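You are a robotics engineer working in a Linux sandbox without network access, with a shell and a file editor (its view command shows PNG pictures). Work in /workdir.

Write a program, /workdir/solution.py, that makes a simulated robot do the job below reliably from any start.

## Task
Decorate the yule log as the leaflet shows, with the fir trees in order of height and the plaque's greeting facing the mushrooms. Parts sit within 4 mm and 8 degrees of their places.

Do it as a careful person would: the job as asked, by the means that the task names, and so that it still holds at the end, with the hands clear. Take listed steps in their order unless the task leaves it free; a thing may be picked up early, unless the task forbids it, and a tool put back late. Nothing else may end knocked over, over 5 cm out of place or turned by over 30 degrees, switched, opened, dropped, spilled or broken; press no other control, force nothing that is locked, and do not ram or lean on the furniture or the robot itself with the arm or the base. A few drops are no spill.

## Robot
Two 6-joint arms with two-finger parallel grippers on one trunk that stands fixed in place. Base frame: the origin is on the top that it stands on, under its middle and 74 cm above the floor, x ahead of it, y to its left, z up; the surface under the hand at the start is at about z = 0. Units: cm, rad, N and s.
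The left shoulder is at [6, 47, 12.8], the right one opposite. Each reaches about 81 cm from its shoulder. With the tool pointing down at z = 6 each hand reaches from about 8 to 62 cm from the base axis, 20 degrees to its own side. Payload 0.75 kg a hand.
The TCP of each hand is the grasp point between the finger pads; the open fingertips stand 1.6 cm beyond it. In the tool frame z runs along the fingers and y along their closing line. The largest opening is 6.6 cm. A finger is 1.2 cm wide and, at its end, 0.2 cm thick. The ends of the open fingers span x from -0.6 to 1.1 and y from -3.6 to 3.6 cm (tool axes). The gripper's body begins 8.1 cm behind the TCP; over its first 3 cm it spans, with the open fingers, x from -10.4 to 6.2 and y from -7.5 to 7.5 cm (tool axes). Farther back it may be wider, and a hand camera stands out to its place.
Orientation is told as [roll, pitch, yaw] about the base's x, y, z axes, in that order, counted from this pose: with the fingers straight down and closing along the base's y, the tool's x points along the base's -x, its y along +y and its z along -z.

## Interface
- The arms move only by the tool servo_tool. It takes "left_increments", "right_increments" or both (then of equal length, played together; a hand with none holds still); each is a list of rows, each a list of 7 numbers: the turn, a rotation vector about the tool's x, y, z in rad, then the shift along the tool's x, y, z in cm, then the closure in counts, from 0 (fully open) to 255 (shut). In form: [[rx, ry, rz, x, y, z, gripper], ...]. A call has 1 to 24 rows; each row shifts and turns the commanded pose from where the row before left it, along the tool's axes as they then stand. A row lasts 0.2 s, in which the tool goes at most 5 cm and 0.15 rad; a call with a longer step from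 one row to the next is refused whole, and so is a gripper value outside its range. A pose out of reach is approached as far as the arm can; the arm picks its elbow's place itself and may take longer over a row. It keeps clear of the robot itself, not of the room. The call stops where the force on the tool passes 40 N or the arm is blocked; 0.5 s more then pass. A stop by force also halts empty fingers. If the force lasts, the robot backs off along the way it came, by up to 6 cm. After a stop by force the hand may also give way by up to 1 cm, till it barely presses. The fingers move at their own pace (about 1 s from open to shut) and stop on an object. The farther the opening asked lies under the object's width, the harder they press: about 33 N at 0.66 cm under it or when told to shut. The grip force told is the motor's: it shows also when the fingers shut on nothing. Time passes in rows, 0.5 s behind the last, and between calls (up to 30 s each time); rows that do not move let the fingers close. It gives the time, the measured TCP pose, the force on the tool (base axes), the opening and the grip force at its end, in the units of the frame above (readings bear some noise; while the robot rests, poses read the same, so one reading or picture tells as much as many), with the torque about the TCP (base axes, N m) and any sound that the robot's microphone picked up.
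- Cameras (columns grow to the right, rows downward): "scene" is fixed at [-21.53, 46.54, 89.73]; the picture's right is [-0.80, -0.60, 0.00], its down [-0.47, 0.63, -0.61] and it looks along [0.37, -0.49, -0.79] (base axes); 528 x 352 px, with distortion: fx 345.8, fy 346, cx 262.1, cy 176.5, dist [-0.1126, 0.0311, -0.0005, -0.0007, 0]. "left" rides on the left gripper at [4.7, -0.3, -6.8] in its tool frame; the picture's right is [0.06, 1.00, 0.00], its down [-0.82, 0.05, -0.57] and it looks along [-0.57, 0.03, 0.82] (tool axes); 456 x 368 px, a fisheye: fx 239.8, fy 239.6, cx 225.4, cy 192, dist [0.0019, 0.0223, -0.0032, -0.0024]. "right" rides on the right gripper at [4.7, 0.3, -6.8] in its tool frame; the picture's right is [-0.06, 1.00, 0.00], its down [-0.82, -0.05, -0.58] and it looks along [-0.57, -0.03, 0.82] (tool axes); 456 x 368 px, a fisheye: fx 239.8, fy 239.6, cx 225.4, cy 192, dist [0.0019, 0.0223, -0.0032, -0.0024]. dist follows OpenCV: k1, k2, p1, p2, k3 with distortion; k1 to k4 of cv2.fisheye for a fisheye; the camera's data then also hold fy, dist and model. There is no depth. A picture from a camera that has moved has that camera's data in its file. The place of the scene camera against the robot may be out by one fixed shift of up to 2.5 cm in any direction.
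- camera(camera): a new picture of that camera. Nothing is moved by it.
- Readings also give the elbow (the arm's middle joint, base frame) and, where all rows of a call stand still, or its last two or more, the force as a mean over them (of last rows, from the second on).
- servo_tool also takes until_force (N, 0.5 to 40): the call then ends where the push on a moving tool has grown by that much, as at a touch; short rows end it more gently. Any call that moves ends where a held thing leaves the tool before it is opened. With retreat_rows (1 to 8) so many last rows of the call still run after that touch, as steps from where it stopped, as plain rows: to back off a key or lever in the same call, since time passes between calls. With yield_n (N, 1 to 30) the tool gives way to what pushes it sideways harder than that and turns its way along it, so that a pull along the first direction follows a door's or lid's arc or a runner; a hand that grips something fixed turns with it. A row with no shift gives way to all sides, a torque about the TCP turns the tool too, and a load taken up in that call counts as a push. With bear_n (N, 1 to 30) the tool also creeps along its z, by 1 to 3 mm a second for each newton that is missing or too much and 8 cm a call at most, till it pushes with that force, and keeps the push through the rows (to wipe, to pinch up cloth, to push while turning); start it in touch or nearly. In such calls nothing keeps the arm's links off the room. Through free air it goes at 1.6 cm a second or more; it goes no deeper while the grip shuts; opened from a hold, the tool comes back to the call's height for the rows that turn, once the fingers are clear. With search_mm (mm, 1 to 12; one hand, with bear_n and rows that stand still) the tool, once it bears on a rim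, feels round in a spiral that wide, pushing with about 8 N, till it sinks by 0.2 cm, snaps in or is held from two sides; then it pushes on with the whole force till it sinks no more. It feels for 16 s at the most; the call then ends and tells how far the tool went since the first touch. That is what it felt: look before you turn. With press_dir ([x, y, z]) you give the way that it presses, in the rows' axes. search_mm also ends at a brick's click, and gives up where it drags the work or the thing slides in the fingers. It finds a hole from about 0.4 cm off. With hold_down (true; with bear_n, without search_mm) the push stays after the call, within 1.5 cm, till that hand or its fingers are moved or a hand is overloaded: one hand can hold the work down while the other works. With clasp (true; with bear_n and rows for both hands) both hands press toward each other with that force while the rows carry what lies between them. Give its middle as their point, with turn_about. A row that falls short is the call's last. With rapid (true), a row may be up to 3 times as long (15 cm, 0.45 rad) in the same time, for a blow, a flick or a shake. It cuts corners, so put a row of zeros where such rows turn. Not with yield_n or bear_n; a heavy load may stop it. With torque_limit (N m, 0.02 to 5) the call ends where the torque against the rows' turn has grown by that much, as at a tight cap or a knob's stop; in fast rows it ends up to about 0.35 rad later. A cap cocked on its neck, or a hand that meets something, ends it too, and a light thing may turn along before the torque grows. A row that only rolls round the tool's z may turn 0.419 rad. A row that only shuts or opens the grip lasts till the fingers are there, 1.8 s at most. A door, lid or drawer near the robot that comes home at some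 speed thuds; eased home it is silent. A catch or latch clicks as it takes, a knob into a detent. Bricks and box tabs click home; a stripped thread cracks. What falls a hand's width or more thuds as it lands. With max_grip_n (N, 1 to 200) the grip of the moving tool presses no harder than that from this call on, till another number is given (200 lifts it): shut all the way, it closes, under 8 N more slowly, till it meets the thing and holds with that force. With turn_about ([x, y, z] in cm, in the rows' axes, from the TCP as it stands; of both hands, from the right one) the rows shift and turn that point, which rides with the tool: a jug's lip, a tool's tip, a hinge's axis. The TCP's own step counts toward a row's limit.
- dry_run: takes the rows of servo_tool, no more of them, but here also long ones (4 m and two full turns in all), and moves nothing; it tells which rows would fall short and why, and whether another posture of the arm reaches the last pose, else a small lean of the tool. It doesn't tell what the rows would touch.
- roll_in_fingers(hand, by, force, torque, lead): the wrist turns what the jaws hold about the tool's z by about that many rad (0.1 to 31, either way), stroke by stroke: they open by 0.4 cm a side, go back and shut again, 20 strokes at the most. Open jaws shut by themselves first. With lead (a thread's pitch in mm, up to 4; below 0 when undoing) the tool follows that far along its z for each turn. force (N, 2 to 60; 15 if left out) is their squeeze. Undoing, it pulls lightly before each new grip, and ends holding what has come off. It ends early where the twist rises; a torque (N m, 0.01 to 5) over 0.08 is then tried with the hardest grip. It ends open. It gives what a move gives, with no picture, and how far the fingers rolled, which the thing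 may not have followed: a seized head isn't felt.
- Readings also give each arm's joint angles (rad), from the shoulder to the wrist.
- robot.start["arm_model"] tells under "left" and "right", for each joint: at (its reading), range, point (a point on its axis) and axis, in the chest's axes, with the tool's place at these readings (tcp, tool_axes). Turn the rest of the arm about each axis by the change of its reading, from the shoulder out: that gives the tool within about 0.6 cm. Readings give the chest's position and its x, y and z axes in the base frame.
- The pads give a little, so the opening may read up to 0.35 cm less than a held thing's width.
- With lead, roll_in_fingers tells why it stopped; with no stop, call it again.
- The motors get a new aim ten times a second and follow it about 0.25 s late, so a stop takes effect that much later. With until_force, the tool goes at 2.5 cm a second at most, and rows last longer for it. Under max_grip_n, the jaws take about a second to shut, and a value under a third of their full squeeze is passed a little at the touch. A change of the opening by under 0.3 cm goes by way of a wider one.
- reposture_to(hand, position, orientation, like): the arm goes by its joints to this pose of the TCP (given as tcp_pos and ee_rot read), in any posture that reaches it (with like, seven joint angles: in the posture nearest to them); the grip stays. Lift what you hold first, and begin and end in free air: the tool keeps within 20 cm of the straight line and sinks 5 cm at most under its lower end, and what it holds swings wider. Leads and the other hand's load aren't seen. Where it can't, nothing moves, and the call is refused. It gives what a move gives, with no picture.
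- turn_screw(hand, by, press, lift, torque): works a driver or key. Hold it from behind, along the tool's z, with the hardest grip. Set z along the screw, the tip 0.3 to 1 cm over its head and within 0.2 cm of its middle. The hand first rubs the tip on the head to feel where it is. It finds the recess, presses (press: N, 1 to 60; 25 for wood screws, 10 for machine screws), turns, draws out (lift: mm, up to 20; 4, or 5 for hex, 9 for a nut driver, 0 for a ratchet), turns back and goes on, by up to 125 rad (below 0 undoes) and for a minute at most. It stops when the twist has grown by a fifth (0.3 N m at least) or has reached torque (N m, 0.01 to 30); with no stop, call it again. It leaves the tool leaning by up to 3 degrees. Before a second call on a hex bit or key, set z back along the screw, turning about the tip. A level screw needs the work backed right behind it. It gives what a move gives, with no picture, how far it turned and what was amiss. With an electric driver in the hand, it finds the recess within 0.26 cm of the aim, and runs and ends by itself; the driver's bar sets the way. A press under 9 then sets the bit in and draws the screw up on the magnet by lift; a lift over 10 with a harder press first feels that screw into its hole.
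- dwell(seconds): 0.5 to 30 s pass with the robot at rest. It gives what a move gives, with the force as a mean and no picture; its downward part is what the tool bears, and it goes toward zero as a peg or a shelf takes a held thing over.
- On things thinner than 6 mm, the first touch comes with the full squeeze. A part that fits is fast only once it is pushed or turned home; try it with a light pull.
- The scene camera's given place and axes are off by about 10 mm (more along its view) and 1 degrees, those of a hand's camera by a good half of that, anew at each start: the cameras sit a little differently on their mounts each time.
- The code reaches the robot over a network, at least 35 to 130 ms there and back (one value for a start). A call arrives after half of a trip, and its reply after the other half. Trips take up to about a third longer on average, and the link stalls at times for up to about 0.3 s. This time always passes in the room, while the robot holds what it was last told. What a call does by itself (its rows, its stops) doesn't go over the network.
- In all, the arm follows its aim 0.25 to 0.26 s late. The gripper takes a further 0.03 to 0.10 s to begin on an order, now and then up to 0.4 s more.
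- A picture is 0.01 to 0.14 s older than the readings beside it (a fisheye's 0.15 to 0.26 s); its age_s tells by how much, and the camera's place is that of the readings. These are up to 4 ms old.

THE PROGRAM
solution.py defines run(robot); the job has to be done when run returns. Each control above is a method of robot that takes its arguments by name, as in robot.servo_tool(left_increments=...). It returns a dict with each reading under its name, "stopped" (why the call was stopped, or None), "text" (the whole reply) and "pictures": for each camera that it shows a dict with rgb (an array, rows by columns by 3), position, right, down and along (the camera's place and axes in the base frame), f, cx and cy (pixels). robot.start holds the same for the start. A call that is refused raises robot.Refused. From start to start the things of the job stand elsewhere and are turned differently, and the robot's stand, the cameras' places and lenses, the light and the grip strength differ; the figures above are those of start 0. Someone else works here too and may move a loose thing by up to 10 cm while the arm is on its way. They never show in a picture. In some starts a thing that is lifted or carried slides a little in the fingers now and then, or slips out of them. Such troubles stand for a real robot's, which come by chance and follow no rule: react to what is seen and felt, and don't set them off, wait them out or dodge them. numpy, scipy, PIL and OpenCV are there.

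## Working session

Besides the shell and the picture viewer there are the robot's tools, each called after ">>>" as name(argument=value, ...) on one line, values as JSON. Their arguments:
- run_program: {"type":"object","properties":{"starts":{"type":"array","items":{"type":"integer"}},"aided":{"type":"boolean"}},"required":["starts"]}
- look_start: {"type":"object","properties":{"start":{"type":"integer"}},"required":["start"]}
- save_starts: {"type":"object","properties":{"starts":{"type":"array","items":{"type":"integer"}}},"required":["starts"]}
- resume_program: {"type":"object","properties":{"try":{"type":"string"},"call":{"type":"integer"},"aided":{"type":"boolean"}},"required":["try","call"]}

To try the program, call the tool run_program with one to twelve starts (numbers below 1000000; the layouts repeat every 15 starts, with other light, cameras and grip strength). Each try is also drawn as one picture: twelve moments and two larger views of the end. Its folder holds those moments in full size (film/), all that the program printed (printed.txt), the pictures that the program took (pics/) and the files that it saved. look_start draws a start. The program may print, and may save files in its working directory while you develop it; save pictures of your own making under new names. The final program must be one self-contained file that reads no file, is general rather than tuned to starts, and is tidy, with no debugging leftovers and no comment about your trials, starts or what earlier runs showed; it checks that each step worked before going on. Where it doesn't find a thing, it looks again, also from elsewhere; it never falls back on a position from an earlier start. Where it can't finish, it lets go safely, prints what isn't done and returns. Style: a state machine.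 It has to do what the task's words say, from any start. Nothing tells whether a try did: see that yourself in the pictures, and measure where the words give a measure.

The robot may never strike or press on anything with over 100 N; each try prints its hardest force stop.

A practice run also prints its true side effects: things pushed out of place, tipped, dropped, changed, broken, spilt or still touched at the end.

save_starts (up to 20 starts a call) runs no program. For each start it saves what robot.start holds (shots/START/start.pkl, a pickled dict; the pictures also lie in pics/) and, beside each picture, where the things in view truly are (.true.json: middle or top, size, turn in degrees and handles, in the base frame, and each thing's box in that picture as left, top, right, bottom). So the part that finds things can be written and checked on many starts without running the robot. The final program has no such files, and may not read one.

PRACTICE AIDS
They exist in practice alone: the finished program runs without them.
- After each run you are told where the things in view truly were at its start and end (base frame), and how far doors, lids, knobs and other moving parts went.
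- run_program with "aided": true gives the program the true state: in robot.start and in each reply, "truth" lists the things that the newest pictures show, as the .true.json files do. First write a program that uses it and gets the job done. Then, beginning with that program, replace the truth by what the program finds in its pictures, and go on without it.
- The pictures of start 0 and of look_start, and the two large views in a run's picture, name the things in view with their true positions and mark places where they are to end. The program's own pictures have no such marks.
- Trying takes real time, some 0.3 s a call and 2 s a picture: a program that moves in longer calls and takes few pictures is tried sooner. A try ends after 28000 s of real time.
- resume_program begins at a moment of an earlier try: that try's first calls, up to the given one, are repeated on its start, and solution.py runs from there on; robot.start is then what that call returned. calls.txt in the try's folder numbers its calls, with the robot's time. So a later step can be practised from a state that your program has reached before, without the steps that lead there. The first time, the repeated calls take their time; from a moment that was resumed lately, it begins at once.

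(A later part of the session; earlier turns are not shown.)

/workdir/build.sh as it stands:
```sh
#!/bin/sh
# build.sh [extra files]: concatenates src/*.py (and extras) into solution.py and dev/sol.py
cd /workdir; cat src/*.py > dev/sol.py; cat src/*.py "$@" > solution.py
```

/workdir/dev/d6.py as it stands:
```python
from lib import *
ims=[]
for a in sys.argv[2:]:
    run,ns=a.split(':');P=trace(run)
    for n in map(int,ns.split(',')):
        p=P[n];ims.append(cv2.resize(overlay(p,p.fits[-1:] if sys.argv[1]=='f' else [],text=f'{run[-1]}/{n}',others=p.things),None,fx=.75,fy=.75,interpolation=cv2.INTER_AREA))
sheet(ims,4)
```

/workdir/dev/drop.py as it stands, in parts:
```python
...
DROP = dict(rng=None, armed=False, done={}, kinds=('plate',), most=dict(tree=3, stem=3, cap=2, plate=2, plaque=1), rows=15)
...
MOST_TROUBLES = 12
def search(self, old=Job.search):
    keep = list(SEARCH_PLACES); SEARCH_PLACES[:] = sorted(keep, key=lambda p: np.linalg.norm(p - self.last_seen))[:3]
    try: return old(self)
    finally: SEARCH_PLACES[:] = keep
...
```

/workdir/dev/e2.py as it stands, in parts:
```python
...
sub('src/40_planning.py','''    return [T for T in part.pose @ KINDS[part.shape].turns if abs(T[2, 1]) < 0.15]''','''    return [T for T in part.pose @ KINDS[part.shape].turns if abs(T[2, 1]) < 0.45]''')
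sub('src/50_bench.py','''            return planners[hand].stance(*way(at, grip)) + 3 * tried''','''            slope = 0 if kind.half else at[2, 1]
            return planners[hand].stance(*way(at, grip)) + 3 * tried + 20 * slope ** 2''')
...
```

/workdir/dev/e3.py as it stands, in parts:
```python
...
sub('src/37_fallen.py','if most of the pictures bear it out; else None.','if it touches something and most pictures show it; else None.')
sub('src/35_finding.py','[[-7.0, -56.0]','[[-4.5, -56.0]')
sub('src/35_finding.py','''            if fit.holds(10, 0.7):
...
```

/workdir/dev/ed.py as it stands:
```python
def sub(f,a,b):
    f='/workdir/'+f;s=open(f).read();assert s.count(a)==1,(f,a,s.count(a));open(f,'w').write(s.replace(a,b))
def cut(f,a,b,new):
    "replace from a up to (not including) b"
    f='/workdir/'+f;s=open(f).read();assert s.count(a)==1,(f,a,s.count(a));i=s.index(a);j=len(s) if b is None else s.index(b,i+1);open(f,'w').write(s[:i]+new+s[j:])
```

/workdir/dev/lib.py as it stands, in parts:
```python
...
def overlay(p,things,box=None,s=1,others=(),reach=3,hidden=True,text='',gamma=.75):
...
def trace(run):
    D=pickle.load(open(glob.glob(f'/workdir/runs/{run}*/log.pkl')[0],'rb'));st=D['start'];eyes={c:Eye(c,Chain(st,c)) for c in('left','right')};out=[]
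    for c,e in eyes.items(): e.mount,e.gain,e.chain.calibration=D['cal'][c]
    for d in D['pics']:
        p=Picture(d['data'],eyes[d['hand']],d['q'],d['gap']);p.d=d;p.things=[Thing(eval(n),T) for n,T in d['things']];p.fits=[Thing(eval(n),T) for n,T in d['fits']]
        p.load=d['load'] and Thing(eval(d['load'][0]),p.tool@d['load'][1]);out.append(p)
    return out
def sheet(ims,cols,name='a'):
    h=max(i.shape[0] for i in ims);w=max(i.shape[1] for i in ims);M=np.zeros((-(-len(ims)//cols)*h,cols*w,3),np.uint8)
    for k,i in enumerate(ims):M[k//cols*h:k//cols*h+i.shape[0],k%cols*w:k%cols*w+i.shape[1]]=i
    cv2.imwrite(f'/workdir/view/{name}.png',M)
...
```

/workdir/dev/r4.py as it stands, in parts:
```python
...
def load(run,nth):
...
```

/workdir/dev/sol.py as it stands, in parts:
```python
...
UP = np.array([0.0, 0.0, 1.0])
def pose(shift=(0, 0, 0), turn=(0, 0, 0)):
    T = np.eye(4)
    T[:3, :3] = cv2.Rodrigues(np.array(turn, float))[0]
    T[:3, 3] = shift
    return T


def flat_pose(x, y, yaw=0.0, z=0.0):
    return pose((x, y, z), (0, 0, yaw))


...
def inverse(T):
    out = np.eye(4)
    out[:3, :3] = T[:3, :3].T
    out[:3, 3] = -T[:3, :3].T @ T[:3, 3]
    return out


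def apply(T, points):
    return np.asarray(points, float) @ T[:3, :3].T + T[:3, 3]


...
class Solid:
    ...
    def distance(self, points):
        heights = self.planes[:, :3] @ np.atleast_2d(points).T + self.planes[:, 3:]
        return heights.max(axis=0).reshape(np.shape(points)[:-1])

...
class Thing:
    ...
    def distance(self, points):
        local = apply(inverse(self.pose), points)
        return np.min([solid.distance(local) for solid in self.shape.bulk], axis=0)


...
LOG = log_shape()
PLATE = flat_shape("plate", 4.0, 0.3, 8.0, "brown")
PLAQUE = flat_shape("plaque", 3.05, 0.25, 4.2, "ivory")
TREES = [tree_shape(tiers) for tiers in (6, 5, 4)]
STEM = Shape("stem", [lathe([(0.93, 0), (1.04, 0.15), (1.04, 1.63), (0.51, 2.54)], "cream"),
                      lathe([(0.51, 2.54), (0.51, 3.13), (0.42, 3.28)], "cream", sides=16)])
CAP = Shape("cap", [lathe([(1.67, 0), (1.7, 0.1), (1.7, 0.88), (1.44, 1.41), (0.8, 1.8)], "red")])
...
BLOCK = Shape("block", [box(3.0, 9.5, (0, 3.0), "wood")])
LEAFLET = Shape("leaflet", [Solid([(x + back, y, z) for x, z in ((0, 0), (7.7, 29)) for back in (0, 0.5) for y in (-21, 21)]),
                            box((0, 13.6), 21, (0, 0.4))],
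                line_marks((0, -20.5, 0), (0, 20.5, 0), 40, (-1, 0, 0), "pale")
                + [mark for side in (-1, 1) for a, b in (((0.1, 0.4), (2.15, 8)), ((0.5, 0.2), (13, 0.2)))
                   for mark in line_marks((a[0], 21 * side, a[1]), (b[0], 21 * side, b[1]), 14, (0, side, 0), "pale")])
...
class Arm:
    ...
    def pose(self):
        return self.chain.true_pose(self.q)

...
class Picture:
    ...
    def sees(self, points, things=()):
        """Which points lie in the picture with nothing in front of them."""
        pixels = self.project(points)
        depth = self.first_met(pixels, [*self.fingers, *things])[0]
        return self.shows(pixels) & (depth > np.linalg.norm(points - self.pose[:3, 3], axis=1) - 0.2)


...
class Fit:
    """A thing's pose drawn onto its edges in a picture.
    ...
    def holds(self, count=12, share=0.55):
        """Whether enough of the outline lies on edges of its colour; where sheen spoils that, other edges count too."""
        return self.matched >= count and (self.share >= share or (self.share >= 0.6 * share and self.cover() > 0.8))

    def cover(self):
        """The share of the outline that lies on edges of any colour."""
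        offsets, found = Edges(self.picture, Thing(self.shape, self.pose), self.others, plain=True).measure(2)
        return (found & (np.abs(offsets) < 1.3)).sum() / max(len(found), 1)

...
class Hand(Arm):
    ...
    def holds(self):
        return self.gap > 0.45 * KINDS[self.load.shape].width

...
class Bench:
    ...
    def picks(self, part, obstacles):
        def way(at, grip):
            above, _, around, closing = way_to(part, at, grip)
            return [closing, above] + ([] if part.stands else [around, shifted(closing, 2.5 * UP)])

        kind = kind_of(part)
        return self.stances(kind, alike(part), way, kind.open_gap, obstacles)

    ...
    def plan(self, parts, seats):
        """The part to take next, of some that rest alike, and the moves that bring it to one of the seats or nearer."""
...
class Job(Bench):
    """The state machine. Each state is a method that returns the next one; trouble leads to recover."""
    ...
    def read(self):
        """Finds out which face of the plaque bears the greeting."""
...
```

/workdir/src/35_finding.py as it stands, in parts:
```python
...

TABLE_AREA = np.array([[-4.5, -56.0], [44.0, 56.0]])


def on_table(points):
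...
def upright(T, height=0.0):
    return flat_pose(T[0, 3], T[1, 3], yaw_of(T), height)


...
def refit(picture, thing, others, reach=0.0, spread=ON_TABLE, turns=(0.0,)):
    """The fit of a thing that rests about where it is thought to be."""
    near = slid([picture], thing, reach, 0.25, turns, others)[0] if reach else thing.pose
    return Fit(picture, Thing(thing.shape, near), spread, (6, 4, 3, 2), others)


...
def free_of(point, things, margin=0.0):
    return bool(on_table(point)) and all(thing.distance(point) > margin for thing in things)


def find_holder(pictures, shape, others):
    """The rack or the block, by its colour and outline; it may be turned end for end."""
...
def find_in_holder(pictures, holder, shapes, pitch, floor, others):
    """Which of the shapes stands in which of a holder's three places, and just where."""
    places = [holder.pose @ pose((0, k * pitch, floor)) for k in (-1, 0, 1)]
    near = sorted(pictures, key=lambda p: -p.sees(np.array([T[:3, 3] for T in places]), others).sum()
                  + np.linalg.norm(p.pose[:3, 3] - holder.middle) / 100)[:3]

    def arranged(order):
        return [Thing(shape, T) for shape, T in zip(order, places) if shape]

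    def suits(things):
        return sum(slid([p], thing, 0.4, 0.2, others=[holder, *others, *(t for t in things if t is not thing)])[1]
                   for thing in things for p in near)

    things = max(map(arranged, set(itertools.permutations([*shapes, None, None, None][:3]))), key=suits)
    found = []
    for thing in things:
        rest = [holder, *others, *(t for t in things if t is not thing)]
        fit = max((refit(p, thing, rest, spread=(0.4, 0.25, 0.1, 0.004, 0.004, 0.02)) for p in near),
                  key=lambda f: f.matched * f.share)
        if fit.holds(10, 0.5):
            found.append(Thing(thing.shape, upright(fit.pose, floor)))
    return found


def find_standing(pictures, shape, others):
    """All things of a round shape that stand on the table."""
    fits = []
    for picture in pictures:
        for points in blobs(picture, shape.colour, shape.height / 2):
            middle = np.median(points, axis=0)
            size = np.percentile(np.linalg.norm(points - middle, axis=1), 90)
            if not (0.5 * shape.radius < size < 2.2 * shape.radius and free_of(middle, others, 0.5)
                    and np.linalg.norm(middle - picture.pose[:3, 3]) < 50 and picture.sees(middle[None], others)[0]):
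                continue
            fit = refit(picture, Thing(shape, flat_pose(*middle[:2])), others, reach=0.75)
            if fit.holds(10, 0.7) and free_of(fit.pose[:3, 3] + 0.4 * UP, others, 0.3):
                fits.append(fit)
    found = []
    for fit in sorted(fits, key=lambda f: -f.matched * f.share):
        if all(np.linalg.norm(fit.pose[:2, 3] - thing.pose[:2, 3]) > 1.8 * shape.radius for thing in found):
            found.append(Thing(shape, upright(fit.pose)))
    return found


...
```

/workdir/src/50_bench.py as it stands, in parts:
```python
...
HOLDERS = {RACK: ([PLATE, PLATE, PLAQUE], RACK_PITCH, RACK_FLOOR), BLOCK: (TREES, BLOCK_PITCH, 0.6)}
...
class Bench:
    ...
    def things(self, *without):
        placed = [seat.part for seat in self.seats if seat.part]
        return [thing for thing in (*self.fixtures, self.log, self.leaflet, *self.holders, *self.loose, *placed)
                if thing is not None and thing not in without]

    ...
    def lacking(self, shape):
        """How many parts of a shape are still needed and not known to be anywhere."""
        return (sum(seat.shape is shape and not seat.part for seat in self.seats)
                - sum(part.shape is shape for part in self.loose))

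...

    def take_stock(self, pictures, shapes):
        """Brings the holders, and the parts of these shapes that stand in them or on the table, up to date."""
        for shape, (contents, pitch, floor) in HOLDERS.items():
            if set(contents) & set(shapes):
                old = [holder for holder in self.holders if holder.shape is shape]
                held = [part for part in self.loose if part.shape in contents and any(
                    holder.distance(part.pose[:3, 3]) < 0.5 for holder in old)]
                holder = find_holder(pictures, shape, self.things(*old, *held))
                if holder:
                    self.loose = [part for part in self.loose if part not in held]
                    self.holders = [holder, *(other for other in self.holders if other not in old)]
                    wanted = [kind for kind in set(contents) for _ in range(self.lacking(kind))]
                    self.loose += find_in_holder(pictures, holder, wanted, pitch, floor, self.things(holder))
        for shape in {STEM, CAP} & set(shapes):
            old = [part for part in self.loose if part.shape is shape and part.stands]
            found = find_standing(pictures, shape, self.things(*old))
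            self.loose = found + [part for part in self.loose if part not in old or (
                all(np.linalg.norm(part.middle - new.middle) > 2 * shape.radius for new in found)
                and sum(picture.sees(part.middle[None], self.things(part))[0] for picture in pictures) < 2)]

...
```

```bash
cd /workdir && sed -n 61,116p runs/035_start10/trace.txt | cut -c1-150 | grep -v "^    fit log" | head -52; cd dev; python d6.py f 035_start10:27,28,29,30,31,32
```

```text
== fetch left end plate cpu 39 t 196.1
  move left 12 by [ -4.5  -13.07  -2.1 ] miss mm [-0.6  -0.28  3.23] deg 1.4
  pic 27 left tcp [12.52 25.92 13.76] gap 2.77 believed [15.66 25.99  4.6 ] truth plate [16.2, 26.4, 4.6] yaw -90.0 tilt 0
    fit plate 80/80 mm [ 0.03 -0.92 -1.38] deg [0.18 0.03 0.45]
    fit plate 80/80 mm [ 0.02 -0.92 -1.37] deg [0.18 0.03 0.46]
    fit plate 95/100 mm [ 0.38 -1.03 -1.66] deg [ 0.08 -0.03  0.21]
    fit plate 95/100 mm [ 0.3  -1.09 -1.59] deg [ 0.04 -0.02  0.24]
    fit plate 97/100 mm [ 0.27  0.29 -0.23] deg [ 0.18 -0.05 -0.11]
  move left 2 by [ 0.3   0.42 -3.48] miss mm [-2.09 -2.14  2.29] deg 0.9
  move left 1 by [ 0.21  0.21 -0.23] miss mm [-1.13 -1.24  0.62] deg 0.6
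  move left 1 by [ 0.11  0.12 -0.06] miss mm [-1.22 -1.38  0.76] deg 0.6
  move left 1 by [ 0.12  0.14 -0.08] miss mm [-1.24 -0.74  0.27] deg 0.3
  pic 28 left tcp [12.72 26.27 10.31] gap 2.77 believed [15.92 26.4   4.46] truth plate [16.2, 26.4, 4.6] yaw -90.0 tilt 0
    fit plate 112/114 mm [ 1.19 -0.16  0.08] deg [ 0.06 -0.18 -0.14]
    fit plate 111/114 mm [ 1.15 -0.19  0.11] deg [ 0.04 -0.18 -0.15]
    fit plate 112/114 mm [ 1.19 -0.16  0.08] deg [ 0.06 -0.19 -0.15]
    fit plate 111/114 mm [ 1.17 -0.18  0.08] deg [ 0.05 -0.18 -0.15]
    fit plate 110/113 mm [ 0.61  0.04 -0.2 ] deg [ 0.08 -0.24 -0.1 ]
  move left 1 by [ 0.22  0.07 -1.51] miss mm [-0.44 -1.51  0.99] deg 0.5
  move left 1 by [ 0.04  0.15 -0.1 ] miss mm [ 0.24  0.17 -0.36] deg 0.2
  pic 29 left tcp [12.97 26.35  8.8 ] gap 0.5 believed [16.04 26.4   4.51] truth plate [16.2, 26.4, 4.6] yaw -90.0 tilt 0
    fit plate 91/96 mm [-0.84  0.01  0.36] deg [ 0.19 -0.1  -0.08]
    fit plate 91/96 mm [-0.88 -0.01  0.4 ] deg [ 0.13 -0.11 -0.06]
    fit plate 90/95 mm [-1.02 -0.    0.64] deg [ 0.23 -0.19 -0.05]
    fit plate 92/96 mm [-0.99 -0.02  0.58] deg [ 0.15 -0.18 -0.02]
  move left 4 by [-0.   -0.    2.44] miss mm [-0.61  2.28 -1.25] deg 0.1
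== carry left end plate cpu 40 t 231.3
  move left 8 by [  2.01 -15.33   0.85] miss mm [ 0.3   0.42 -0.48] deg 0.4
  pic 30 left tcp [15.01 11.24 11.94] gap 0.5 believed [18.66 11.29  8.06] truth plate [18.5, 11.4, 8.1] yaw -90.0 tilt 7 onlog [ 2.  13.8  8.1]
    fit plate 101/117 mm [ 0.94  0.03 -1.31] deg [-0.6   0.4   0.26]
    fit plate 112/117 mm [ 0.94  0.02 -1.31] deg [-0.68  0.4   0.27]
    fit plate 104/116 mm [ 0.99 -0.   -1.35] deg [-0.8   0.4   0.31]
    fit plate 112/116 mm [ 0.98 -0.01 -1.34] deg [-0.84  0.4   0.32]
    => onlog [ 2.14 13.88  8.06] lean 6.8
  move left 2 by [ 0.24 -0.97 -0.59] miss mm [-0.34 -0.3   1.55] deg 0.2
== insert left end plate cpu 40 t 237.2
  move left 2 by [ 0.03  0.03 -0.55] miss mm [ 0.01 -0.28  1.82] deg 0.1
  pic 31 left tcp [15.25 10.21 11.14] gap 0.5 believed [18.74 10.27  7.31] truth plate [18.8, 10.4, 7.3] yaw -89.0 tilt 7 onlog [ 2.3 12.8  7.3]
    fit plate 99/115 mm [ 0.07 -0.07 -0.11] deg [-0.14  0.03  0.03]
    fit plate 111/115 mm [ 0.08 -0.08 -0.11] deg [-0.19  0.03 -0.  ]
    fit plate 101/115 mm [ 0.09 -0.06 -0.2 ] deg [-0.16  0.07  0.04]
    fit plate 111/115 mm [ 0.09 -0.08 -0.2 ] deg [-0.21  0.07 -0.01]
    => onlog [ 2.38 12.82  7.27] lean 6.9
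  move left 1 by [-0.    0.02 -0.24] miss mm [0.12 0.08 2.15] deg 0.2
  move left 1 by [-0.01 -0.01 -0.24] miss mm [0.29 0.02 2.3 ] deg 0.4
  move left 1 by [-0.03 -0.   -0.23] miss mm [0.36 0.   2.37] deg 0.3
  move left 1 by [-0.04 -0.   -0.23] miss mm [0.46 0.   2.34] deg 0.2
  move left 1 by [-0.05 -0.   -0.23] miss mm [0.46 0.   2.34] deg 0.2
  move left 1 by [-0.05 -0.   -0.23] miss mm [0.57 0.   2.24] deg 0.3
  move left 2 by [-0.06 -0.   -0.32] miss mm [0.69 0.01 3.13] deg 0.3
  move left 3 by [-0.07 -0.   -0.65] miss mm [ 0.95 -0.27  6.41] deg 0.5
  move left 2 by [-0.09  0.07  0.88] miss mm [-0.91 -0.64 -2.12] deg 0.5
```

View /workdir/view/a.png

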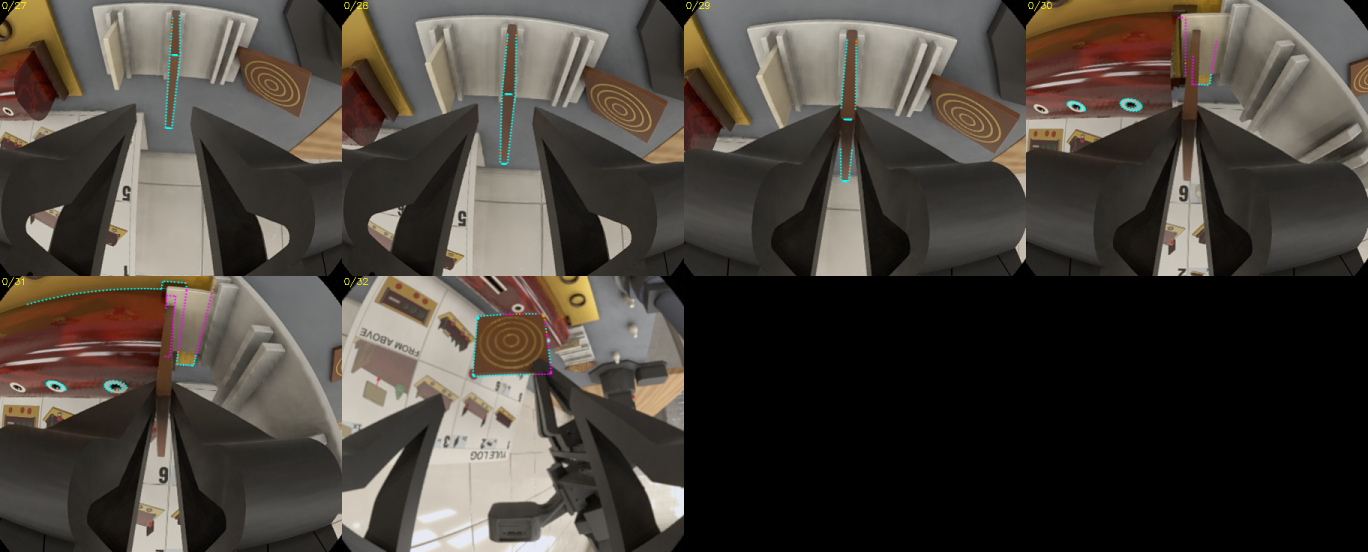

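```bash
cd /workdir && grep -n "^class Fit" -A200 src/30_vision.py | sed 's/^[0-9]*.//' | head -130; cat dev/reg.py
```

```text
class Fit:
    """A thing's pose drawn onto its edges in a picture.

    spread says how far the pose may be from the given one, as six deviations or their covariance: shifts and
    turns along the axes of the pivot, which is the thing's own pose if none is given.
    A plain fit takes edges of any colour.
    """

    def __init__(self, picture, thing, spread, reaches=(8, 5, 3, 2), others=(), pivot=None, hidden=True, plain=False):
        self.picture, self.shape, self.others = picture, thing.shape, others
        self.pivot = thing.pose if pivot is None else pivot
        self.local = inverse(self.pivot) @ thing.pose
        stiffness = np.linalg.inv(spread if np.ndim(spread) == 2 else variances(spread))
        self.twist = np.zeros(6)
        for reach in reaches:
            edges = Edges(picture, Thing(thing.shape, self.moved(self.twist)), others, hidden=hidden, plain=plain)
            offsets, found = edges.measure(reach)
            points, normals = edges.points[found], edges.normals[found]
            seen = edges.pixels[found] + offsets[found, None] * normals

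            def misses(twist):
                return ((picture.project(apply(self.moved(twist), points)) - seen) * normals).sum(axis=1)

            miss = misses(self.twist)
            J = np.array([(misses(self.twist + 1e-5 * axis) - miss) / 1e-5 for axis in np.eye(6)]).T
            step = np.zeros(6)
            for scale in np.maximum(reach / np.array([1.0, 2.0, 3.0, 4.0]), 0.5):
                weight = 1 / (1 + ((miss + J @ step) / scale) ** 2) / (2 * scale) ** 2
                self.information = J.T @ (J * weight[:, None])
                self.doubt = np.linalg.inv(self.information + stiffness)
                step = -self.doubt @ (J.T @ (weight * miss) + stiffness @ self.twist)
            self.twist = self.twist + step
        self.pose = self.moved(self.twist)
        self.from_camera = inverse(picture.pose) @ self.pose
        self.expected = len(edges.points)
        self.matched = int((np.abs(miss + J @ step) < 1.3).sum())
        self.share = self.matched / max(self.expected, 1)

    def moved(self, twist):
        return self.pivot @ from_twist(twist) @ self.local

    def holds(self, count=12, share=0.55):
        """Whether enough of the outline lies on edges of its colour; where sheen spoils that, other edges count too."""
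        return self.matched >= count and (self.share >= share or (self.share >= 0.6 * share and self.cover() > 0.8))

    def cover(self):
        """The share of the outline that lies on edges of any colour."""
        offsets, found = Edges(self.picture, Thing(self.shape, self.pose), self.others, plain=True).measure(2)
        return (found & (np.abs(offsets) < 1.3)).sum() / max(len(found), 1)

    def confirmed(self, cover):
        """Whether that share of the outline lies on edges, and enough of those have the thing's colour."""
        coloured = Fit(self.picture, Thing(self.shape, self.pose), IN_PLACE, (2,), self.others)
        return self.cover() > cover and coloured.holds(6, 0.4)


def fit_either(picture, thing, others, pivot, narrow, wide):
    """The fit, by colours or plain, that lies best on the edges; one in the wide spread has to be clearly better."""
    options = [(Fit(picture, thing, spread, reaches, others, pivot, plain=plain), handicap + 0.015 * plain)
               for spread, reaches, handicap in ((narrow, (7, 4, 3, 2), 0.0), (wide, (14, 10, 6, 4, 3, 2), 0.09))
               for plain in (False, True)]
    return max(options, key=lambda option: option[0].cover() - option[1])[0]


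def slid(pictures, thing, reach, step, turns=(0.0,), others=()):
    """The pose, of those slid and turned on the table around the thing's, that suits the pictures best."""
    slides = np.arange(-reach, reach + 1e-6, step)
    best, best_pose = -1.0, thing.pose
    for turn in turns:
        turned = Thing(thing.shape, pose(thing.pose[:3, 3], (0, 0, turn)) @ shifted(thing.pose, -thing.pose[:3, 3]))
        poses = np.array([shifted(turned.pose, (x, y, 0)) for x in slides for y in slides])
        scores = sum(Edges(picture, turned, others, spacing=6.0).agreement(poses, step) for picture in pictures)
        if scores.max() > best:
            best, best_pose = scores.max(), poses[scores.argmax()]
    return best_pose, best / len(pictures)


def blobs(picture, colour, height, level=0.5):
    """The patches of a colour, largest first, each as its points on the level of that height."""
    mask = cv2.morphologyEx((picture.layer(colour) > level).astype(np.uint8), cv2.MORPH_OPEN, np.ones((3, 3)))
    count, labels, stats, _ = cv2.connectedComponentsWithStats(mask)
    out = []
    for label in 1 + np.argsort(-stats[1:, cv2.CC_STAT_AREA]):
        if stats[label, cv2.CC_STAT_AREA] >= 20:
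            out.append(picture.on_level(np.argwhere(labels == label)[:, ::-1], height))
    return out


class Eye:
    """A hand's camera: its place on the hand and its colour balance."""

    MOUNTS = {"left": [4.522, -0.289, -6.846, -0.4932, -0.4657, 1.4595],
              "right": [4.532, 0.29, -6.85, -0.4741, -0.503, 1.574]}

    def __init__(self, name, chain):
        self.name, self.chain = name, chain
        self.mount = from_twist(self.MOUNTS[name])
        self.gain = np.ones(3)

    def calibrate(self, pictures):
        self.balance(pictures)
        self.find_mount(pictures)
        for picture in pictures:
            picture.refresh()

    def balance(self, pictures):
        """Takes the table, the commonest thing around the robot's foot, for grey."""
        floor = np.array([(x, y, 0) for x in range(0, 24) for y in range(-36, 37)], float)
        colours = np.vstack([sample(p.raw, p.project(floor[p.sees(floor)])[None])[0] for p in pictures
                             if p.sees(floor).any()])
        plain = colours[(np.ptp(colours, axis=1) < 0.25 * colours.max(axis=1)) & (colours.min(axis=1) > 45)]
        self.gain = TABLE_GREY / np.median(plain, axis=0)

    def find_mount(self, pictures):
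        """Finds the camera's place on the hand from the open fingers' edges."""
        nominal = from_twist(self.MOUNTS[self.name])
        spread = np.array([0.4, 0.4, 0.5, 0.008, 0.008, 0.008])
        information, pull = np.diag(1 / spread ** 2), np.zeros(6)
        fits = []
        for picture in pictures:
            self.mount = nominal
            picture.refresh()
            fingers = Thing(finger_edges(FULL_GAP), picture.tool)
            fits.append(Fit(picture, fingers, spread, (40, 30, 20, 12, 8, 5, 3, 2, 2), pivot=picture.pose, hidden=False))
        for fit in fits:
            if fit.matched > 0.8 * max(other.matched for other in fits):
                information += fit.information
                pull += (fit.information + np.diag(1 / spread ** 2)) @ fit.twist
        self.mount = nominal @ inverse(from_twist(np.linalg.solve(information, pull)))
# offline replay of the survey on the pictures of run 007
from lib import *
class R: pass
for s in map(int,sys.argv[1:]):
    t0=time.time();eyes,P,tr=survey(s);T=true_things(tr)
    st,_=pickle.load(open(f'/workdir/runs/007_start{s}/log.pkl','rb'));r=R();r.start=st;b=Bench(r);S=[]
    for c in eyes:
        eyes[c].calibrate(P[c]);S+=sight_log([p for p in P[c] if p.tag[0]=='l' or 1][2:-2])
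    b.log.pose=calibrate(S);A=P['left']+P['right']
    for p in A:p.refresh()
    b.leaflet=find_leaflet(A,b.log);b.take_stock(A,KINDS)
    err=lambda t:min(np.linalg.norm(t.pose[:2,3]-u.pose[:2,3]) for u in T if u.shape is t.shape)
    print(s,len(S),np.array([f.share for _,f in S]),'log %.2f leaflet %.2f'%(err(b.log),err(b.leaflet)),'lack',[k.kind for k in KINDS if b.lacking(k)],'max',round(max(map(err,b.loose+b.holders)),2),round(time.time()-t0))
```

```bash
cd /workdir/dev && python - <<'EOF'
from ed import *
cut('src/50_bench.py','''        for shape, (contents, pitch, floor) in HOLDERS.items():
            if set(contents) & set(shapes):
''','''        for shape in {STEM, CAP} & set(shapes):''','''        for shape, (contents, _, _) in HOLDERS.items():
            if sought := [kind for kind in shapes if kind in contents]:
                self.see_holder(pictures, shape, sought)
''')
sub('src/50_bench.py','''    def take_stock(self, pictures, shapes):
''','''    def see_holder(self, pictures, shape, sought):
        """Finds the rack or the block anew, and the sought shapes in it; what else it holds has moved along with it."""
        old = [holder for holder in self.holders if holder.shape is shape]
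        held = [part for part in self.loose if any(holder.distance(part.pose[:3, 3]) < 0.5 for holder in old)]
        holder = find_holder(pictures, shape, self.things(*old, *held))
        if holder is None:
            return
        for before in old:
            holder.pose = holder.pose @ flat_pose(0, 0, np.pi * (holder.pose[:3, 0] @ before.pose[:3, 0] < 0))
            for part in held:
                part.pose = holder.pose @ inverse(before.pose) @ part.pose
        self.loose = [part for part in self.loose if part not in held or part.shape not in sought]
        self.holders = [holder, *(other for other in self.holders if other not in old)]
        wanted = [kind for kind in sought for _ in range(self.lacking(kind))]
        self.loose += find_in_holder(pictures, holder, wanted, *HOLDERS[shape][1:], self.things(holder))

    def take_stock(self, pictures, shapes):
''')
sub('src/35_finding.py','''                  + np.linalg.norm(p.pose[:3, 3] - holder.middle) / 100)[:3]
''','''                  + np.linalg.norm(p.pose[:3, 3] - holder.middle) / 100)[:3]
    places = [T for T in places if free_of(apply(T, 3 * UP), others, 0.5)]
''')
sub('src/35_finding.py','''set(itertools.permutations([*shapes, None, None, None][:3])))''','''set(itertools.permutations([*shapes, None, None, None][:len(places)])))''')
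s=open('drop.py').read()
s=s.replace('''def search(self, old=Job.search):''','''def lacking(self, shape, old=Job.lacking):
    return old(self, shape) if shape.kind in DROP['kinds'] or DROP['rng'] is None else 0
def search(self, old=Job.search):''') if 0 else s
open('drop.py','w').write(s)
EOF
cd .. && ./build.sh && cd dev && cat > r5.py <<'EOF'
from lib import *
import re
_h=Fit.holds
def fih(pictures, holder, shapes, pitch, floor, others):
    out=old(pictures, holder, shapes, pitch, floor, others)
    near = sorted(pictures, key=lambda p: -p.sees(np.array([(holder.pose @ pose((0, k * pitch, floor)))[:3,3] for k in (-1,0,1)]), others).sum()+ np.linalg.norm(p.pose[:3, 3] - holder.middle) / 100)[:3]
    for t in out:
        rest=[holder,*others,*(o for o in out if o is not t)]
        fs=[refit(p,t,rest,spread=(0.4, 0.25, 0.1, 0.004, 0.004, 0.02)) for p in near];f=max(fs,key=lambda f:f.matched*f.share)
        tr=[x for p in pictures for x in p.d['truth'] if t.shape.kind in x['name'] and 'block' not in x['name']]
        x=min(tr,key=lambda x:np.linalg.norm(np.array(x['centre'])-t.middle));e=np.array(x['centre'])-t.middle
        ok=np.linalg.norm(e[:2])<1.6 and abs(e[2])<.4
        print(f"{t.shape.kind[:5]}{'' if ok else ' PHANTOM'} {f.share:.2f}/{f.cover():.2f} min {min(g.share for g in fs):.2f}",end='; ')
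    return out
old=sol.find_in_holder;sol.find_in_holder=fih
class R:pass
for run in sys.argv[1:]:
    D=pickle.load(open(f'/workdir/runs/{run}/log.pkl','rb'));P=trace(run);r=R();r.start=D['start'];j=Job(r)
    n=sum(p.d['state']=='survey' for p in P);T=P[n].things
    j.log.pose=[t for t in T if t.shape is LOG][0].pose;j.leaflet=[t for t in T if t.shape is LEAFLET][0]
    print(run,end=' ');j.take_stock(P[:n],[PLATE,PLAQUE,*TREES]);print()
    for k in range(n,len(P)-2):
        if P[k].d['state']=='search' and P[k-1].d['state']!='search':
            print('   ',k,end=' ');j.loose=[t for t in j.loose if t.shape is not PLATE];j.take_stock(P[k:k+3],[PLATE]);print()
EOF
(python r5.py 035_start{2,3,4,5} > /tmp/a.txt &  python r5.py 035_start{6,8,9,10} > /tmp/b.txt; wait); cat /tmp/a.txt /tmp/b.txt
```

```text
035_start2 plaqu 0.97/1.00 min 0.88; plate 0.98/0.98 min 0.88; plate 1.00/1.00 min 0.94; tree 1.00/1.00 min 1.00; tree 1.00/1.00 min 0.97; tree 1.00/1.00 min 1.00; 
    21 plate 1.00/1.00 min 0.88; 
    26 plate 0.82/0.90 min 0.68; 
    34 plate 0.90/0.96 min 0.56; 
    46 plate PHANTOM 0.32/0.84 min 0.28; 
    50 plate PHANTOM 0.32/0.74 min 0.14; 
    54 plate PHANTOM 0.36/0.83 min 0.18; 
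035_start3 plaqu 0.98/0.98 min 0.97; plate 0.98/0.98 min 0.98; plate 0.98/0.98 min 0.90; tree 1.00/1.00 min 1.00; tree 1.00/1.00 min 1.00; tree 1.00/1.00 min 1.00; 
    21 
    33 
035_start4 plaqu 1.00/1.00 min 0.82; plate 0.84/0.97 min 0.80; plate 0.98/1.00 min 0.91; tree 1.00/1.00 min 0.95; tree 0.97/1.00 min 0.97; tree 1.00/1.00 min 1.00; 
    21 plate 1.00/0.98 min 0.96; plate 1.00/1.00 min 0.00; 
    36 plate 0.85/0.93 min 0.64; 
    42 
035_start5 plaqu 0.98/1.00 min 0.95; plate 0.95/0.98 min 0.95; plate 0.98/1.00 min 0.80; tree 1.00/1.00 min 1.00; tree 1.00/1.00 min 1.00; tree 1.00/1.00 min 1.00; 
    21 
    37 
035_start6 plaqu 1.00/1.00 min 0.95; plate 1.00/0.98 min 0.96; plate 0.96/0.94 min 0.81; tree 1.00/1.00 min 1.00; tree 1.00/1.00 min 1.00; tree 1.00/1.00 min 1.00; 
    21 plate 0.98/0.98 min 0.97; 
    33 
035_start8 plate 0.98/1.00 min 0.93; plate 0.96/0.98 min 0.96; plaqu 1.00/1.00 min 0.82; tree 1.00/1.00 min 0.94; tree 1.00/0.97 min 1.00; tree 1.00/1.00 min 1.00; 
    21 plate PHANTOM 0.49/0.59 min 0.22; plate 1.00/1.00 min 0.95; 
    25 
    40 
    50 
035_start9 plaqu 0.97/0.97 min 0.87; plate 0.98/0.98 min 0.67; plate 1.00/1.00 min 1.00; tree 0.96/0.96 min 0.96; tree 1.00/1.00 min 1.00; tree 1.00/1.00 min 1.00; 
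    21 
    33 
    42 plate PHANTOM 0.72/0.78 min 0.24; 
    46 
035_start10 plaqu 0.98/1.00 min 0.93; plate 0.96/0.98 min 0.89; plate 1.00/1.00 min 0.78; tree 0.96/1.00 min 0.96; tree 1.00/1.00 min 1.00; tree 1.00/1.00 min 1.00; 
    21 plate 1.00/1.00 min 1.00; 
    36 
    40 
```

```bash
cd /workdir/dev && ls -d ../runs/020_* ../runs/016_* | wc -l; (python r5.py 020_start{51,52,53,54,55,56,57,58,59,60,61,62} > /tmp/a.txt 2>&1 &  python r5.py 016_start{30,31,32,33,34,35,37,38,40,41,42,43} > /tmp/b.txt 2>&1; wait); cat /tmp/a.txt /tmp/b.txt | python -c "
import sys,re
t=sys.stdin.read()
v=sorted((float(c),float(s),k) for k,s,c in re.findall(r'(\w+(?: PHANTOM)?) (\d\.\d+)/(\d\.\d+)',t));print(len(v),v[:10]);print([l[:100] for l in t.split('\n') if 'Error' in l])"
```

```text
24
147 [(0.66, 0.34, 'plate PHANTOM'), (0.67, 0.5, 'plate PHANTOM'), (0.7, 0.56, 'tree'), (0.84, 0.68, 'tree PHANTOM'), (0.85, 0.87, 'plaqu'), (0.86, 0.86, 'plate'), (0.91, 0.89, 'plate'), (0.92, 0.92, 'plate'), (0.93, 0.91, 'plate'), (0.93, 0.94, 'plate')]
[]
```

```bash
cd /workdir/dev && grep -h "0.56/0.70\|0.68/0.84\|0.34/0.66\|0.50/0.67" -B1 /tmp/a.txt /tmp/b.txt | cut -c1-220
```

```text
    60 
    119 plate PHANTOM 0.34/0.66 min 0.00; 
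--
020_start61 plaqu 0.90/0.98 min 0.78; plate 0.98/1.00 min 0.94; plate 1.00/1.00 min 0.82; tree 1.00/1.00 min 0.95; tree 1.00/0.97 min 1.00; tree 1.00/1.00 min 1.00; 
020_start62 plaqu 0.87/0.85 min 0.81; plate 0.98/0.98 min 0.86; plate 0.98/1.00 min 0.96; tree 0.56/0.70 min 0.50; tree 1.00/1.00 min 1.00; tree PHANTOM 0.68/0.84 min 0.59; 
--
016_start32 plaqu 0.95/0.95 min 0.86; plate 0.96/1.00 min 0.68; plate 1.00/1.00 min 0.92; tree 1.00/1.00 min 1.00; tree 1.00/1.00 min 1.00; tree 1.00/1.00 min 1.00; 
    102 plate PHANTOM 0.61/0.94 min 0.00; plate PHANTOM 0.50/0.67 min 0.00; 
```

```bash
cd /workdir/dev && cat > r6.py <<'EOF'
from lib import *
class R:pass
run=sys.argv[1]
D=pickle.load(open(f'/workdir/runs/{run}/log.pkl','rb'));P=trace(run);r=R();r.start=D['start'];j=Job(r)
n=sum(p.d['state']=='survey' for p in P);T=P[n].things
print(n,[(t.shape.kind,t.middle) for t in T if t.shape in (BLOCK,*TREES)])
j.log.pose=[t for t in T if t.shape is LOG][0].pose;j.leaflet=[t for t in T if t.shape is LEAFLET][0]
j.take_stock(P[:n],TREES);print([(t.shape.kind,t.middle) for t in j.things() if t.shape in (BLOCK,*TREES)])
print({x['name']:x['centre'] for p in P[:n] for x in p.d['truth'] if 'tree' in x['name']})
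h=j.holders[0]
near=sorted(P[:n],key=lambda p:-p.sees(np.array([(h.pose@pose((0,k*6.6,.6)))[:3,3] for k in(-1,0,1)]),j.things(h,*j.loose)).sum()+np.linalg.norm(p.pose[:3,3]-h.middle)/100)[:3]
sheet([overlay(p,[h,*j.loose],(h.middle,110,90),s=2) for p in near],3)
EOF
python r6.py 020_start62; grep -c "" ../runs/020_start62/printed.txt; cat ../runs/020_start62/printed.txt
```

```text
18 [('block', array([ 24.53, -36.38,   1.5 ])), ('tree', array([ 26.83, -30.26,   3.83])), ('tree', array([ 24.5 , -36.44,   4.75])), ('tree', array([ 22.17, -42.53,   4.29]))]
[('block', array([ 24.53, -36.38,   1.5 ])), ('tree', array([ 26.43, -30.44,   4.29])), ('tree', array([ 24.46, -36.33,   4.75])), ('tree', array([ 22.45, -42.64,   3.82]))]
{'tall fir tree': [25.6, -36.2, 4.8], 'medium fir tree': [23.3, -42.3, 4.3], 'small fir tree': [27.9, -30.0, 3.9], 'tree block': [25.6, -36.2, 1.5]}
1
The yule log is decorated.
```

View /workdir/view/a.png

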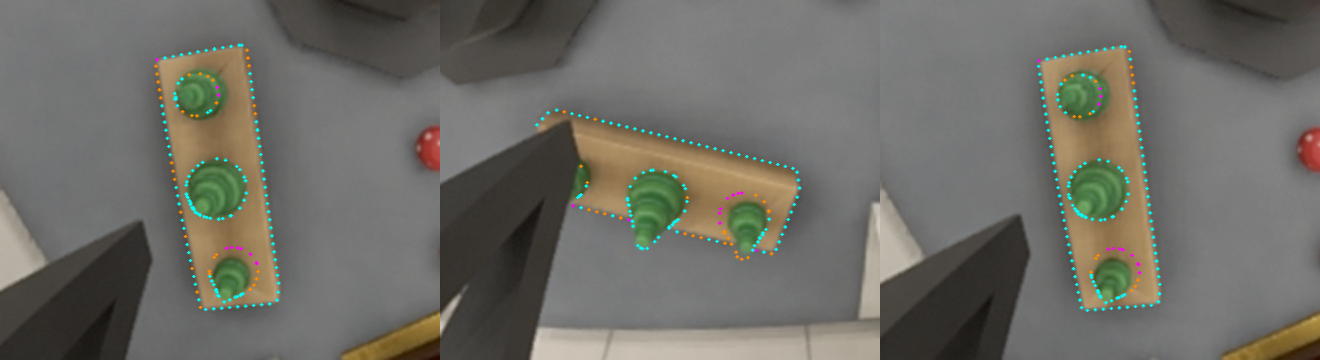

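```bash
cd /workdir/dev && python - <<'EOF'
from ed import *
cut('src/35_finding.py','''    places = [T for T in places if free_of(''','''def find_standing''','''
    def fits_of(order):
        things = [Thing(shape, T) for shape, T in zip(order, places) if shape]
        return [[refit(p, thing, [holder, *others, *(t for t in things if t is not thing)], spread=IN_HOLDER) for p in near]
                for thing in things]

    best = max(map(fits_of, set(itertools.permutations([*shapes, None, None, None][:3]))),
               key=lambda fits: sum(2 * fit.matched - fit.expected for views in fits for fit in views))
    fits = [max(views, key=lambda fit: fit.matched * fit.share) for views in best]
    return [Thing(fit.shape, upright(fit.pose, floor)) for fit in fits if fit.holds(10, 0.75)]


''')
sub('src/35_finding.py','''TABLE_AREA = np.array([[-4.5, -56.0], [44.0, 56.0]])
''','''TABLE_AREA = np.array([[-4.5, -56.0], [44.0, 56.0]])
IN_HOLDER = (0.4, 0.25, 0.1, 0.004, 0.004, 0.02)
''')
cut('src/50_bench.py','''    def see_holder(''','''    def take_stock(''','''    def see_holder(self, pictures, shape, sought):
        """Finds the rack or the block anew, with what it holds; a part that is not sought may be in it unseen."""
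        contents, pitch, floor = HOLDERS[shape]
        old = [holder for holder in self.holders if holder.shape is shape]
        held = [part for part in self.loose if any(holder.distance(part.pose[:3, 3]) < 0.5 for holder in old)]
        holder = find_holder(pictures, shape, self.things(*old, *held))
        if holder is None:
            return
        self.loose = [part for part in self.loose if part not in held]
        self.holders = [holder, *(other for other in self.holders if other not in old)]
        wanted = [kind for kind in set(contents) for _ in range(self.lacking(kind))]
        self.loose += find_in_holder(pictures, holder, wanted, pitch, floor, self.things(holder))
        for before, part in itertools.product(old, held):
            turn = flat_pose(0, 0, np.pi * (holder.pose[:3, 0] @ before.pose[:3, 0] < 0))
            part.pose = holder.pose @ turn @ inverse(before.pose) @ part.pose
            if part.shape not in sought and self.lacking(part.shape) > 0 and free_of(part.middle, self.loose, 0.5):
                self.loose.append(part)

''')
s=open('drop.py').read()
s+='''def see_holder(self, *a, old=Job.see_holder):
    skipped = [(s, s.part) for s in self.seats if s.part and s.part.pose[2, 3] < -10]
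    for s, _ in skipped: s.part = None
    old(self, *a)
    for s, part in skipped: s.part = part
Job.see_holder = see_holder
'''
open('drop.py','w').write(s)
EOF
cd .. && ./build.sh && cd dev; time (python r5.py 020_start{51,52,53,54,55,56,57,58,59,60,61,62} 035_start{2,3,4,5} > /tmp/a.txt 2>&1 &  python r5.py 016_start{30,31,32,33,34,35,37,38,40,41,42,43} 035_start{6,8,9,10}> /tmp/b.txt 2>&1; wait); cat /tmp/a.txt /tmp/b.txt | python -c "
import sys,re
t=sys.stdin.read()
v=sorted((float(s),float(c),k) for k,s,c in re.findall(r'(\w+(?: PHANTOM)?) (\d\.\d+)/(\d\.\d+)',t));print(len(v),v[:10]);print([l[:100] for l in t.split('\n') if 'Error' in l or 'PHANTOM' in l]);print([l.count(';') for l in t.split('\n') if l.startswith('0')])"
```

```text
234 [(0.34, 0.66, 'plate PHANTOM'), (0.44, 0.83, 'plaqu PHANTOM'), (0.44, 0.83, 'plate PHANTOM'), (0.48, 0.78, 'plaqu PHANTOM'), (0.49, 0.89, 'plaqu PHANTOM'), (0.55, 0.73, 'plaqu PHANTOM'), (0.57, 1.0, 'plaqu PHANTOM'), (0.63, 0.89, 'plaqu PHANTOM'), (0.65, 0.91, 'plaqu PHANTOM'), (0.67, 0.94, 'plaqu')]
['    119 plate PHANTOM 0.34/0.66 min 0.00; ', '    102 plaqu PHANTOM 0.55/0.73 min 0.00; plate PHANTOM 0.44/0.83 min 0.00; ', '    110 plaqu PHANTOM 0.44/0.83 min 0.19; ', '    126 plaqu PHANTOM 0.67/1.00 min 0.17; ', '    116 plaqu PHANTOM 0.71/0.94 min 0.26; ', '    110 plaqu PHANTOM 0.49/0.89 min 0.00; ', '    106 plaqu PHANTOM 0.48/0.78 min 0.00; ', '    108 plaqu PHANTOM 0.63/0.89 min 0.00; ', '    116 plaqu PHANTOM 0.57/1.00 min 0.25; ', '    42 plate PHANTOM 0.72/0.78 min 0.24; plaqu PHANTOM 0.65/0.91 min 0.00; ']
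[6, 6, 6, 6, 6, 6, 6, 6, 6, 6, 6, 6, 6, 6, 6, 6, 6, 6, 6, 6, 6, 6, 6, 6, 6, 6, 6, 6, 6, 6, 6, 6]
real	1m40.615s
user	3m2.661s
sys	0m4.332s
```

```bash
cd /workdir/dev && python - <<'EOF'
from ed import *
sub('src/35_finding.py','''    fits = [max(views, key=lambda fit: fit.matched * fit.share) for views in best]
    return [Thing(fit.shape, upright(fit.pose, floor)) for fit in fits if fit.holds(10, 0.75)]
''','''    fits = [max(views, key=lambda fit: fit.matched * fit.share) for views in best
            if sum(fit.matched - 0.6 * fit.expected for fit in views) > 4]
    return [Thing(fit.shape, upright(fit.pose, floor)) for fit in fits]
''')
s=open('r5.py').read()
s=s.replace("{f.share:.2f}/{f.cover():.2f}","{sum(g.matched for g in fs)/sum(g.expected for g in fs):.2f}/{f.cover():.2f}")
open('r5.py','w').write(s)
EOF
cd .. && ./build.sh && cd dev; (python r5.py 020_start{51,52,53,54,55,56,57,58,59,60,61,62} 035_start{2,3,4,5} > /tmp/a.txt 2>&1 &  python r5.py 016_start{30,31,32,33,34,35,37,38,40,41,42,43} 035_start{6,8,9,10}> /tmp/b.txt 2>&1; wait); cat /tmp/a.txt /tmp/b.txt | python -c "
import sys,re
t=sys.stdin.read()
v=sorted((float(s),float(c),k) for k,s,c in re.findall(r'(\w+(?: PHANTOM)?) (\d\.\d+)/(\d\.\d+)',t));print(len(v),v[:10]);print([l[:100] for l in t.split('\n') if 'Error' in l or 'PHANTOM' in l]);print([l.count(';') for l in t.split('\n') if l.startswith('0')])"
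```

```text
218 [(0.64, 1.0, 'plaqu'), (0.67, 0.98, 'plaqu'), (0.73, 0.96, 'plate'), (0.77, 0.93, 'plaqu'), (0.82, 0.93, 'plate'), (0.82, 0.97, 'plaqu'), (0.82, 1.0, 'plate'), (0.83, 0.86, 'plate'), (0.84, 0.85, 'plaqu'), (0.85, 0.96, 'plate')]
[]
[6, 6, 6, 6, 6, 6, 6, 6, 6, 6, 6, 6, 6, 6, 6, 6, 6, 6, 6, 6, 6, 6, 6, 6, 6, 6, 6, 6, 6, 6, 6, 6]
```

```bash
cd /workdir/dev && sed -i 's/fit.matched - 0.6 \* fit.expected/fit.matched - 0.3 * fit.expected/' sol.py; (python r5.py 020_start{51,52,53,54,55,56,57,58,59,60,61,62} 035_start{2,3,4,5} > /tmp/a.txt 2>&1 &  python r5.py 016_start{30,31,32,33,34,35,37,38,40,41,42,43} 035_start{6,8,9,10}> /tmp/b.txt 2>&1; wait); cat /tmp/a.txt /tmp/b.txt | python -c "
import sys,re
t=sys.stdin.read()
v=sorted((float(s),k,l[:12]) for l in t.split('\n') for k,s,c in re.findall(r'(\w+(?: PHANTOM)?) (\d\.\d+)/(\d\.\d+)',l));print(len(v),v[:22])"
```

```text
244 [(0.18, 'plate PHANTOM', '    36 plate'), (0.28, 'plaqu PHANTOM', '    61 plaqu'), (0.33, 'plate PHANTOM', '    123 plat'), (0.34, 'plate PHANTOM', '    119 plat'), (0.34, 'plate PHANTOM', '    46 plaqu'), (0.35, 'plaqu PHANTOM', '    74 plaqu'), (0.35, 'plate PHANTOM', '    42 plate'), (0.35, 'plate PHANTOM', '    74 plate'), (0.36, 'plaqu PHANTOM', '    122 plaq'), (0.36, 'plaqu PHANTOM', '    123 plat'), (0.37, 'plate PHANTOM', '    21 plaqu'), (0.37, 'plate PHANTOM', '    21 plate'), (0.39, 'plaqu PHANTOM', '    114 plaq'), (0.4, 'plaqu PHANTOM', '    42 plate'), (0.41, 'plaqu PHANTOM', '    116 plaq'), (0.43, 'plaqu PHANTOM', '    118 plaq'), (0.48, 'plaqu PHANTOM', '    106 plaq'), (0.5, 'plaqu PHANTOM', '    102 plaq'), (0.5, 'plaqu PHANTOM', '    114 plaq'), (0.54, 'plaqu PHANTOM', '    110 plaq'), (0.55, 'plaqu PHANTOM', '    108 plaq'), (0.55, 'plaqu PHANTOM', '    119 plat')]
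```

```bash
cd /workdir && ./build.sh && cd dev && cat > r7.py <<'EOF'
from r4 import *
for a in sys.argv[1:]:
    run,n=a.split(':');j,part=load(run,int(n));ob=j.things(part)
    P=j.picks(part,ob);print(a,part.middle,[t.shape.kind for t in ob]);print({h.name:np.array([c for c,_ in P[h]]) for h in j.hands})
    for seat in j.seats[:2]:
        _,m=j.plan([part],[seat]);print(seat.name,m and [(x.hand.name,round(x.cost,1),x.seat and x.seat.name) for x in m])
EOF
python r7.py 035_start5:1 035_start5:2 035_start9:0 035_start9:1;  grep -n "FOUND\|PLAN\|TROUBLE" ../runs/035_start9/trace.txt | cut -c1-150 | head
```

```text
035_start5:1 [23.65 27.99  1.45] ['mast', 'wall', 'arm base', 'arm base', 'log', 'leaflet', 'rack', 'block', 'stem', 'stem', 'stem', 'cap', 'cap', 'cap', 'tree', 'tree', 'tree', 'plate']
{'left': array([4. , 0.7, inf, inf, inf, inf, inf, inf]), 'right': array([inf, inf, inf, inf, inf, inf, inf, inf])}
left end plate [('left', np.float64(1.1), 'left end plate')]
right end plate None
035_start5:2 [23.59 28.17  1.42] ['mast', 'wall', 'arm base', 'arm base', 'log', 'leaflet', 'rack', 'block', 'stem', 'stem', 'stem', 'cap', 'cap', 'cap', 'tree', 'tree', 'tree', 'plate']
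{'left': array([1.54, 0.97, 2.2 ,  inf,  inf,  inf,  inf,  inf]), 'right': array([inf, inf, inf, inf, inf, inf, inf, inf])}
left end plate [('left', np.float64(1.3), 'left end plate')]
right end plate None
035_start9:0 [27.95 16.25  1.47] ['mast', 'wall', 'arm base', 'arm base', 'log', 'leaflet', 'block', 'rack', 'stem', 'stem', 'stem', 'cap', 'cap', 'cap', 'plaque', 'plate', 'tree', 'tree', 'tree']
{'left': array([inf, inf, inf, inf, inf, inf, inf, inf]), 'right': array([inf, inf, inf, inf, inf, inf, inf, inf])}
left end plate None
right end plate None
035_start9:1 [27.94 16.26  1.46] ['mast', 'wall', 'arm base', 'arm base', 'log', 'leaflet', 'rack', 'block', 'stem', 'stem', 'stem', 'cap', 'cap', 'cap', 'tree', 'tree', 'tree', 'plate']
{'left': array([ inf,  inf,  inf,  inf,  inf,  inf, 2.05,  inf]), 'right': array([inf, inf, inf, inf, inf, inf, inf, inf])}
left end plate [('left', np.float64(5.2), 'left end plate')]
right end plate [('left', np.float64(2.9), None), ('right', np.float64(5.1), 'right end plate')]
3:PLAN [30.84 25.85  4.6 ] lean 0 [('left', np.float64(0.6), 55), ('right', np.float64(5.2), 35)] right end plate [ 19.27 -14.96   0.8 ]
32:## TROUBLE show right end plate injected slip
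52:FOUND [24, 25, 26] [27.41 16.43  1.5 ] (array([27.94, 16.26,  1.45]), 73) truth ([27.6, 16.3, 1.4], 90)
54:PLAN [28.95 30.98  4.6 ] lean 0 [('left', np.float64(0.2), 25)] left end plate [19.28 10.78  0.8 ]
121:## TROUBLE choose right end plate no grip brings the right end plate to its place
146:FOUND [36, 37, 38] [27.92 16.62  1.5 ] (array([27.94, 16.26,  1.46]), 74) truth ([27.6, 16.3, 1.4], 90)
148:PLAN [27.94 16.26  1.46] lean 74 [('left', np.float64(3.0), 25), ('right', np.float64(5.1), 35)] right end plate [ 19.56 -14.81   0.8 ]
180:## TROUBLE show right end plate injected slip
199:PLAN [31.14 25.32  4.6 ] lean 0 [('left', np.float64(0.6), 55), ('right', np.float64(5.2), 35)] right end plate [ 19.56 -14.81   0.8 ]
208:## TROUBLE fetch right end plate the plate is not where it was
```

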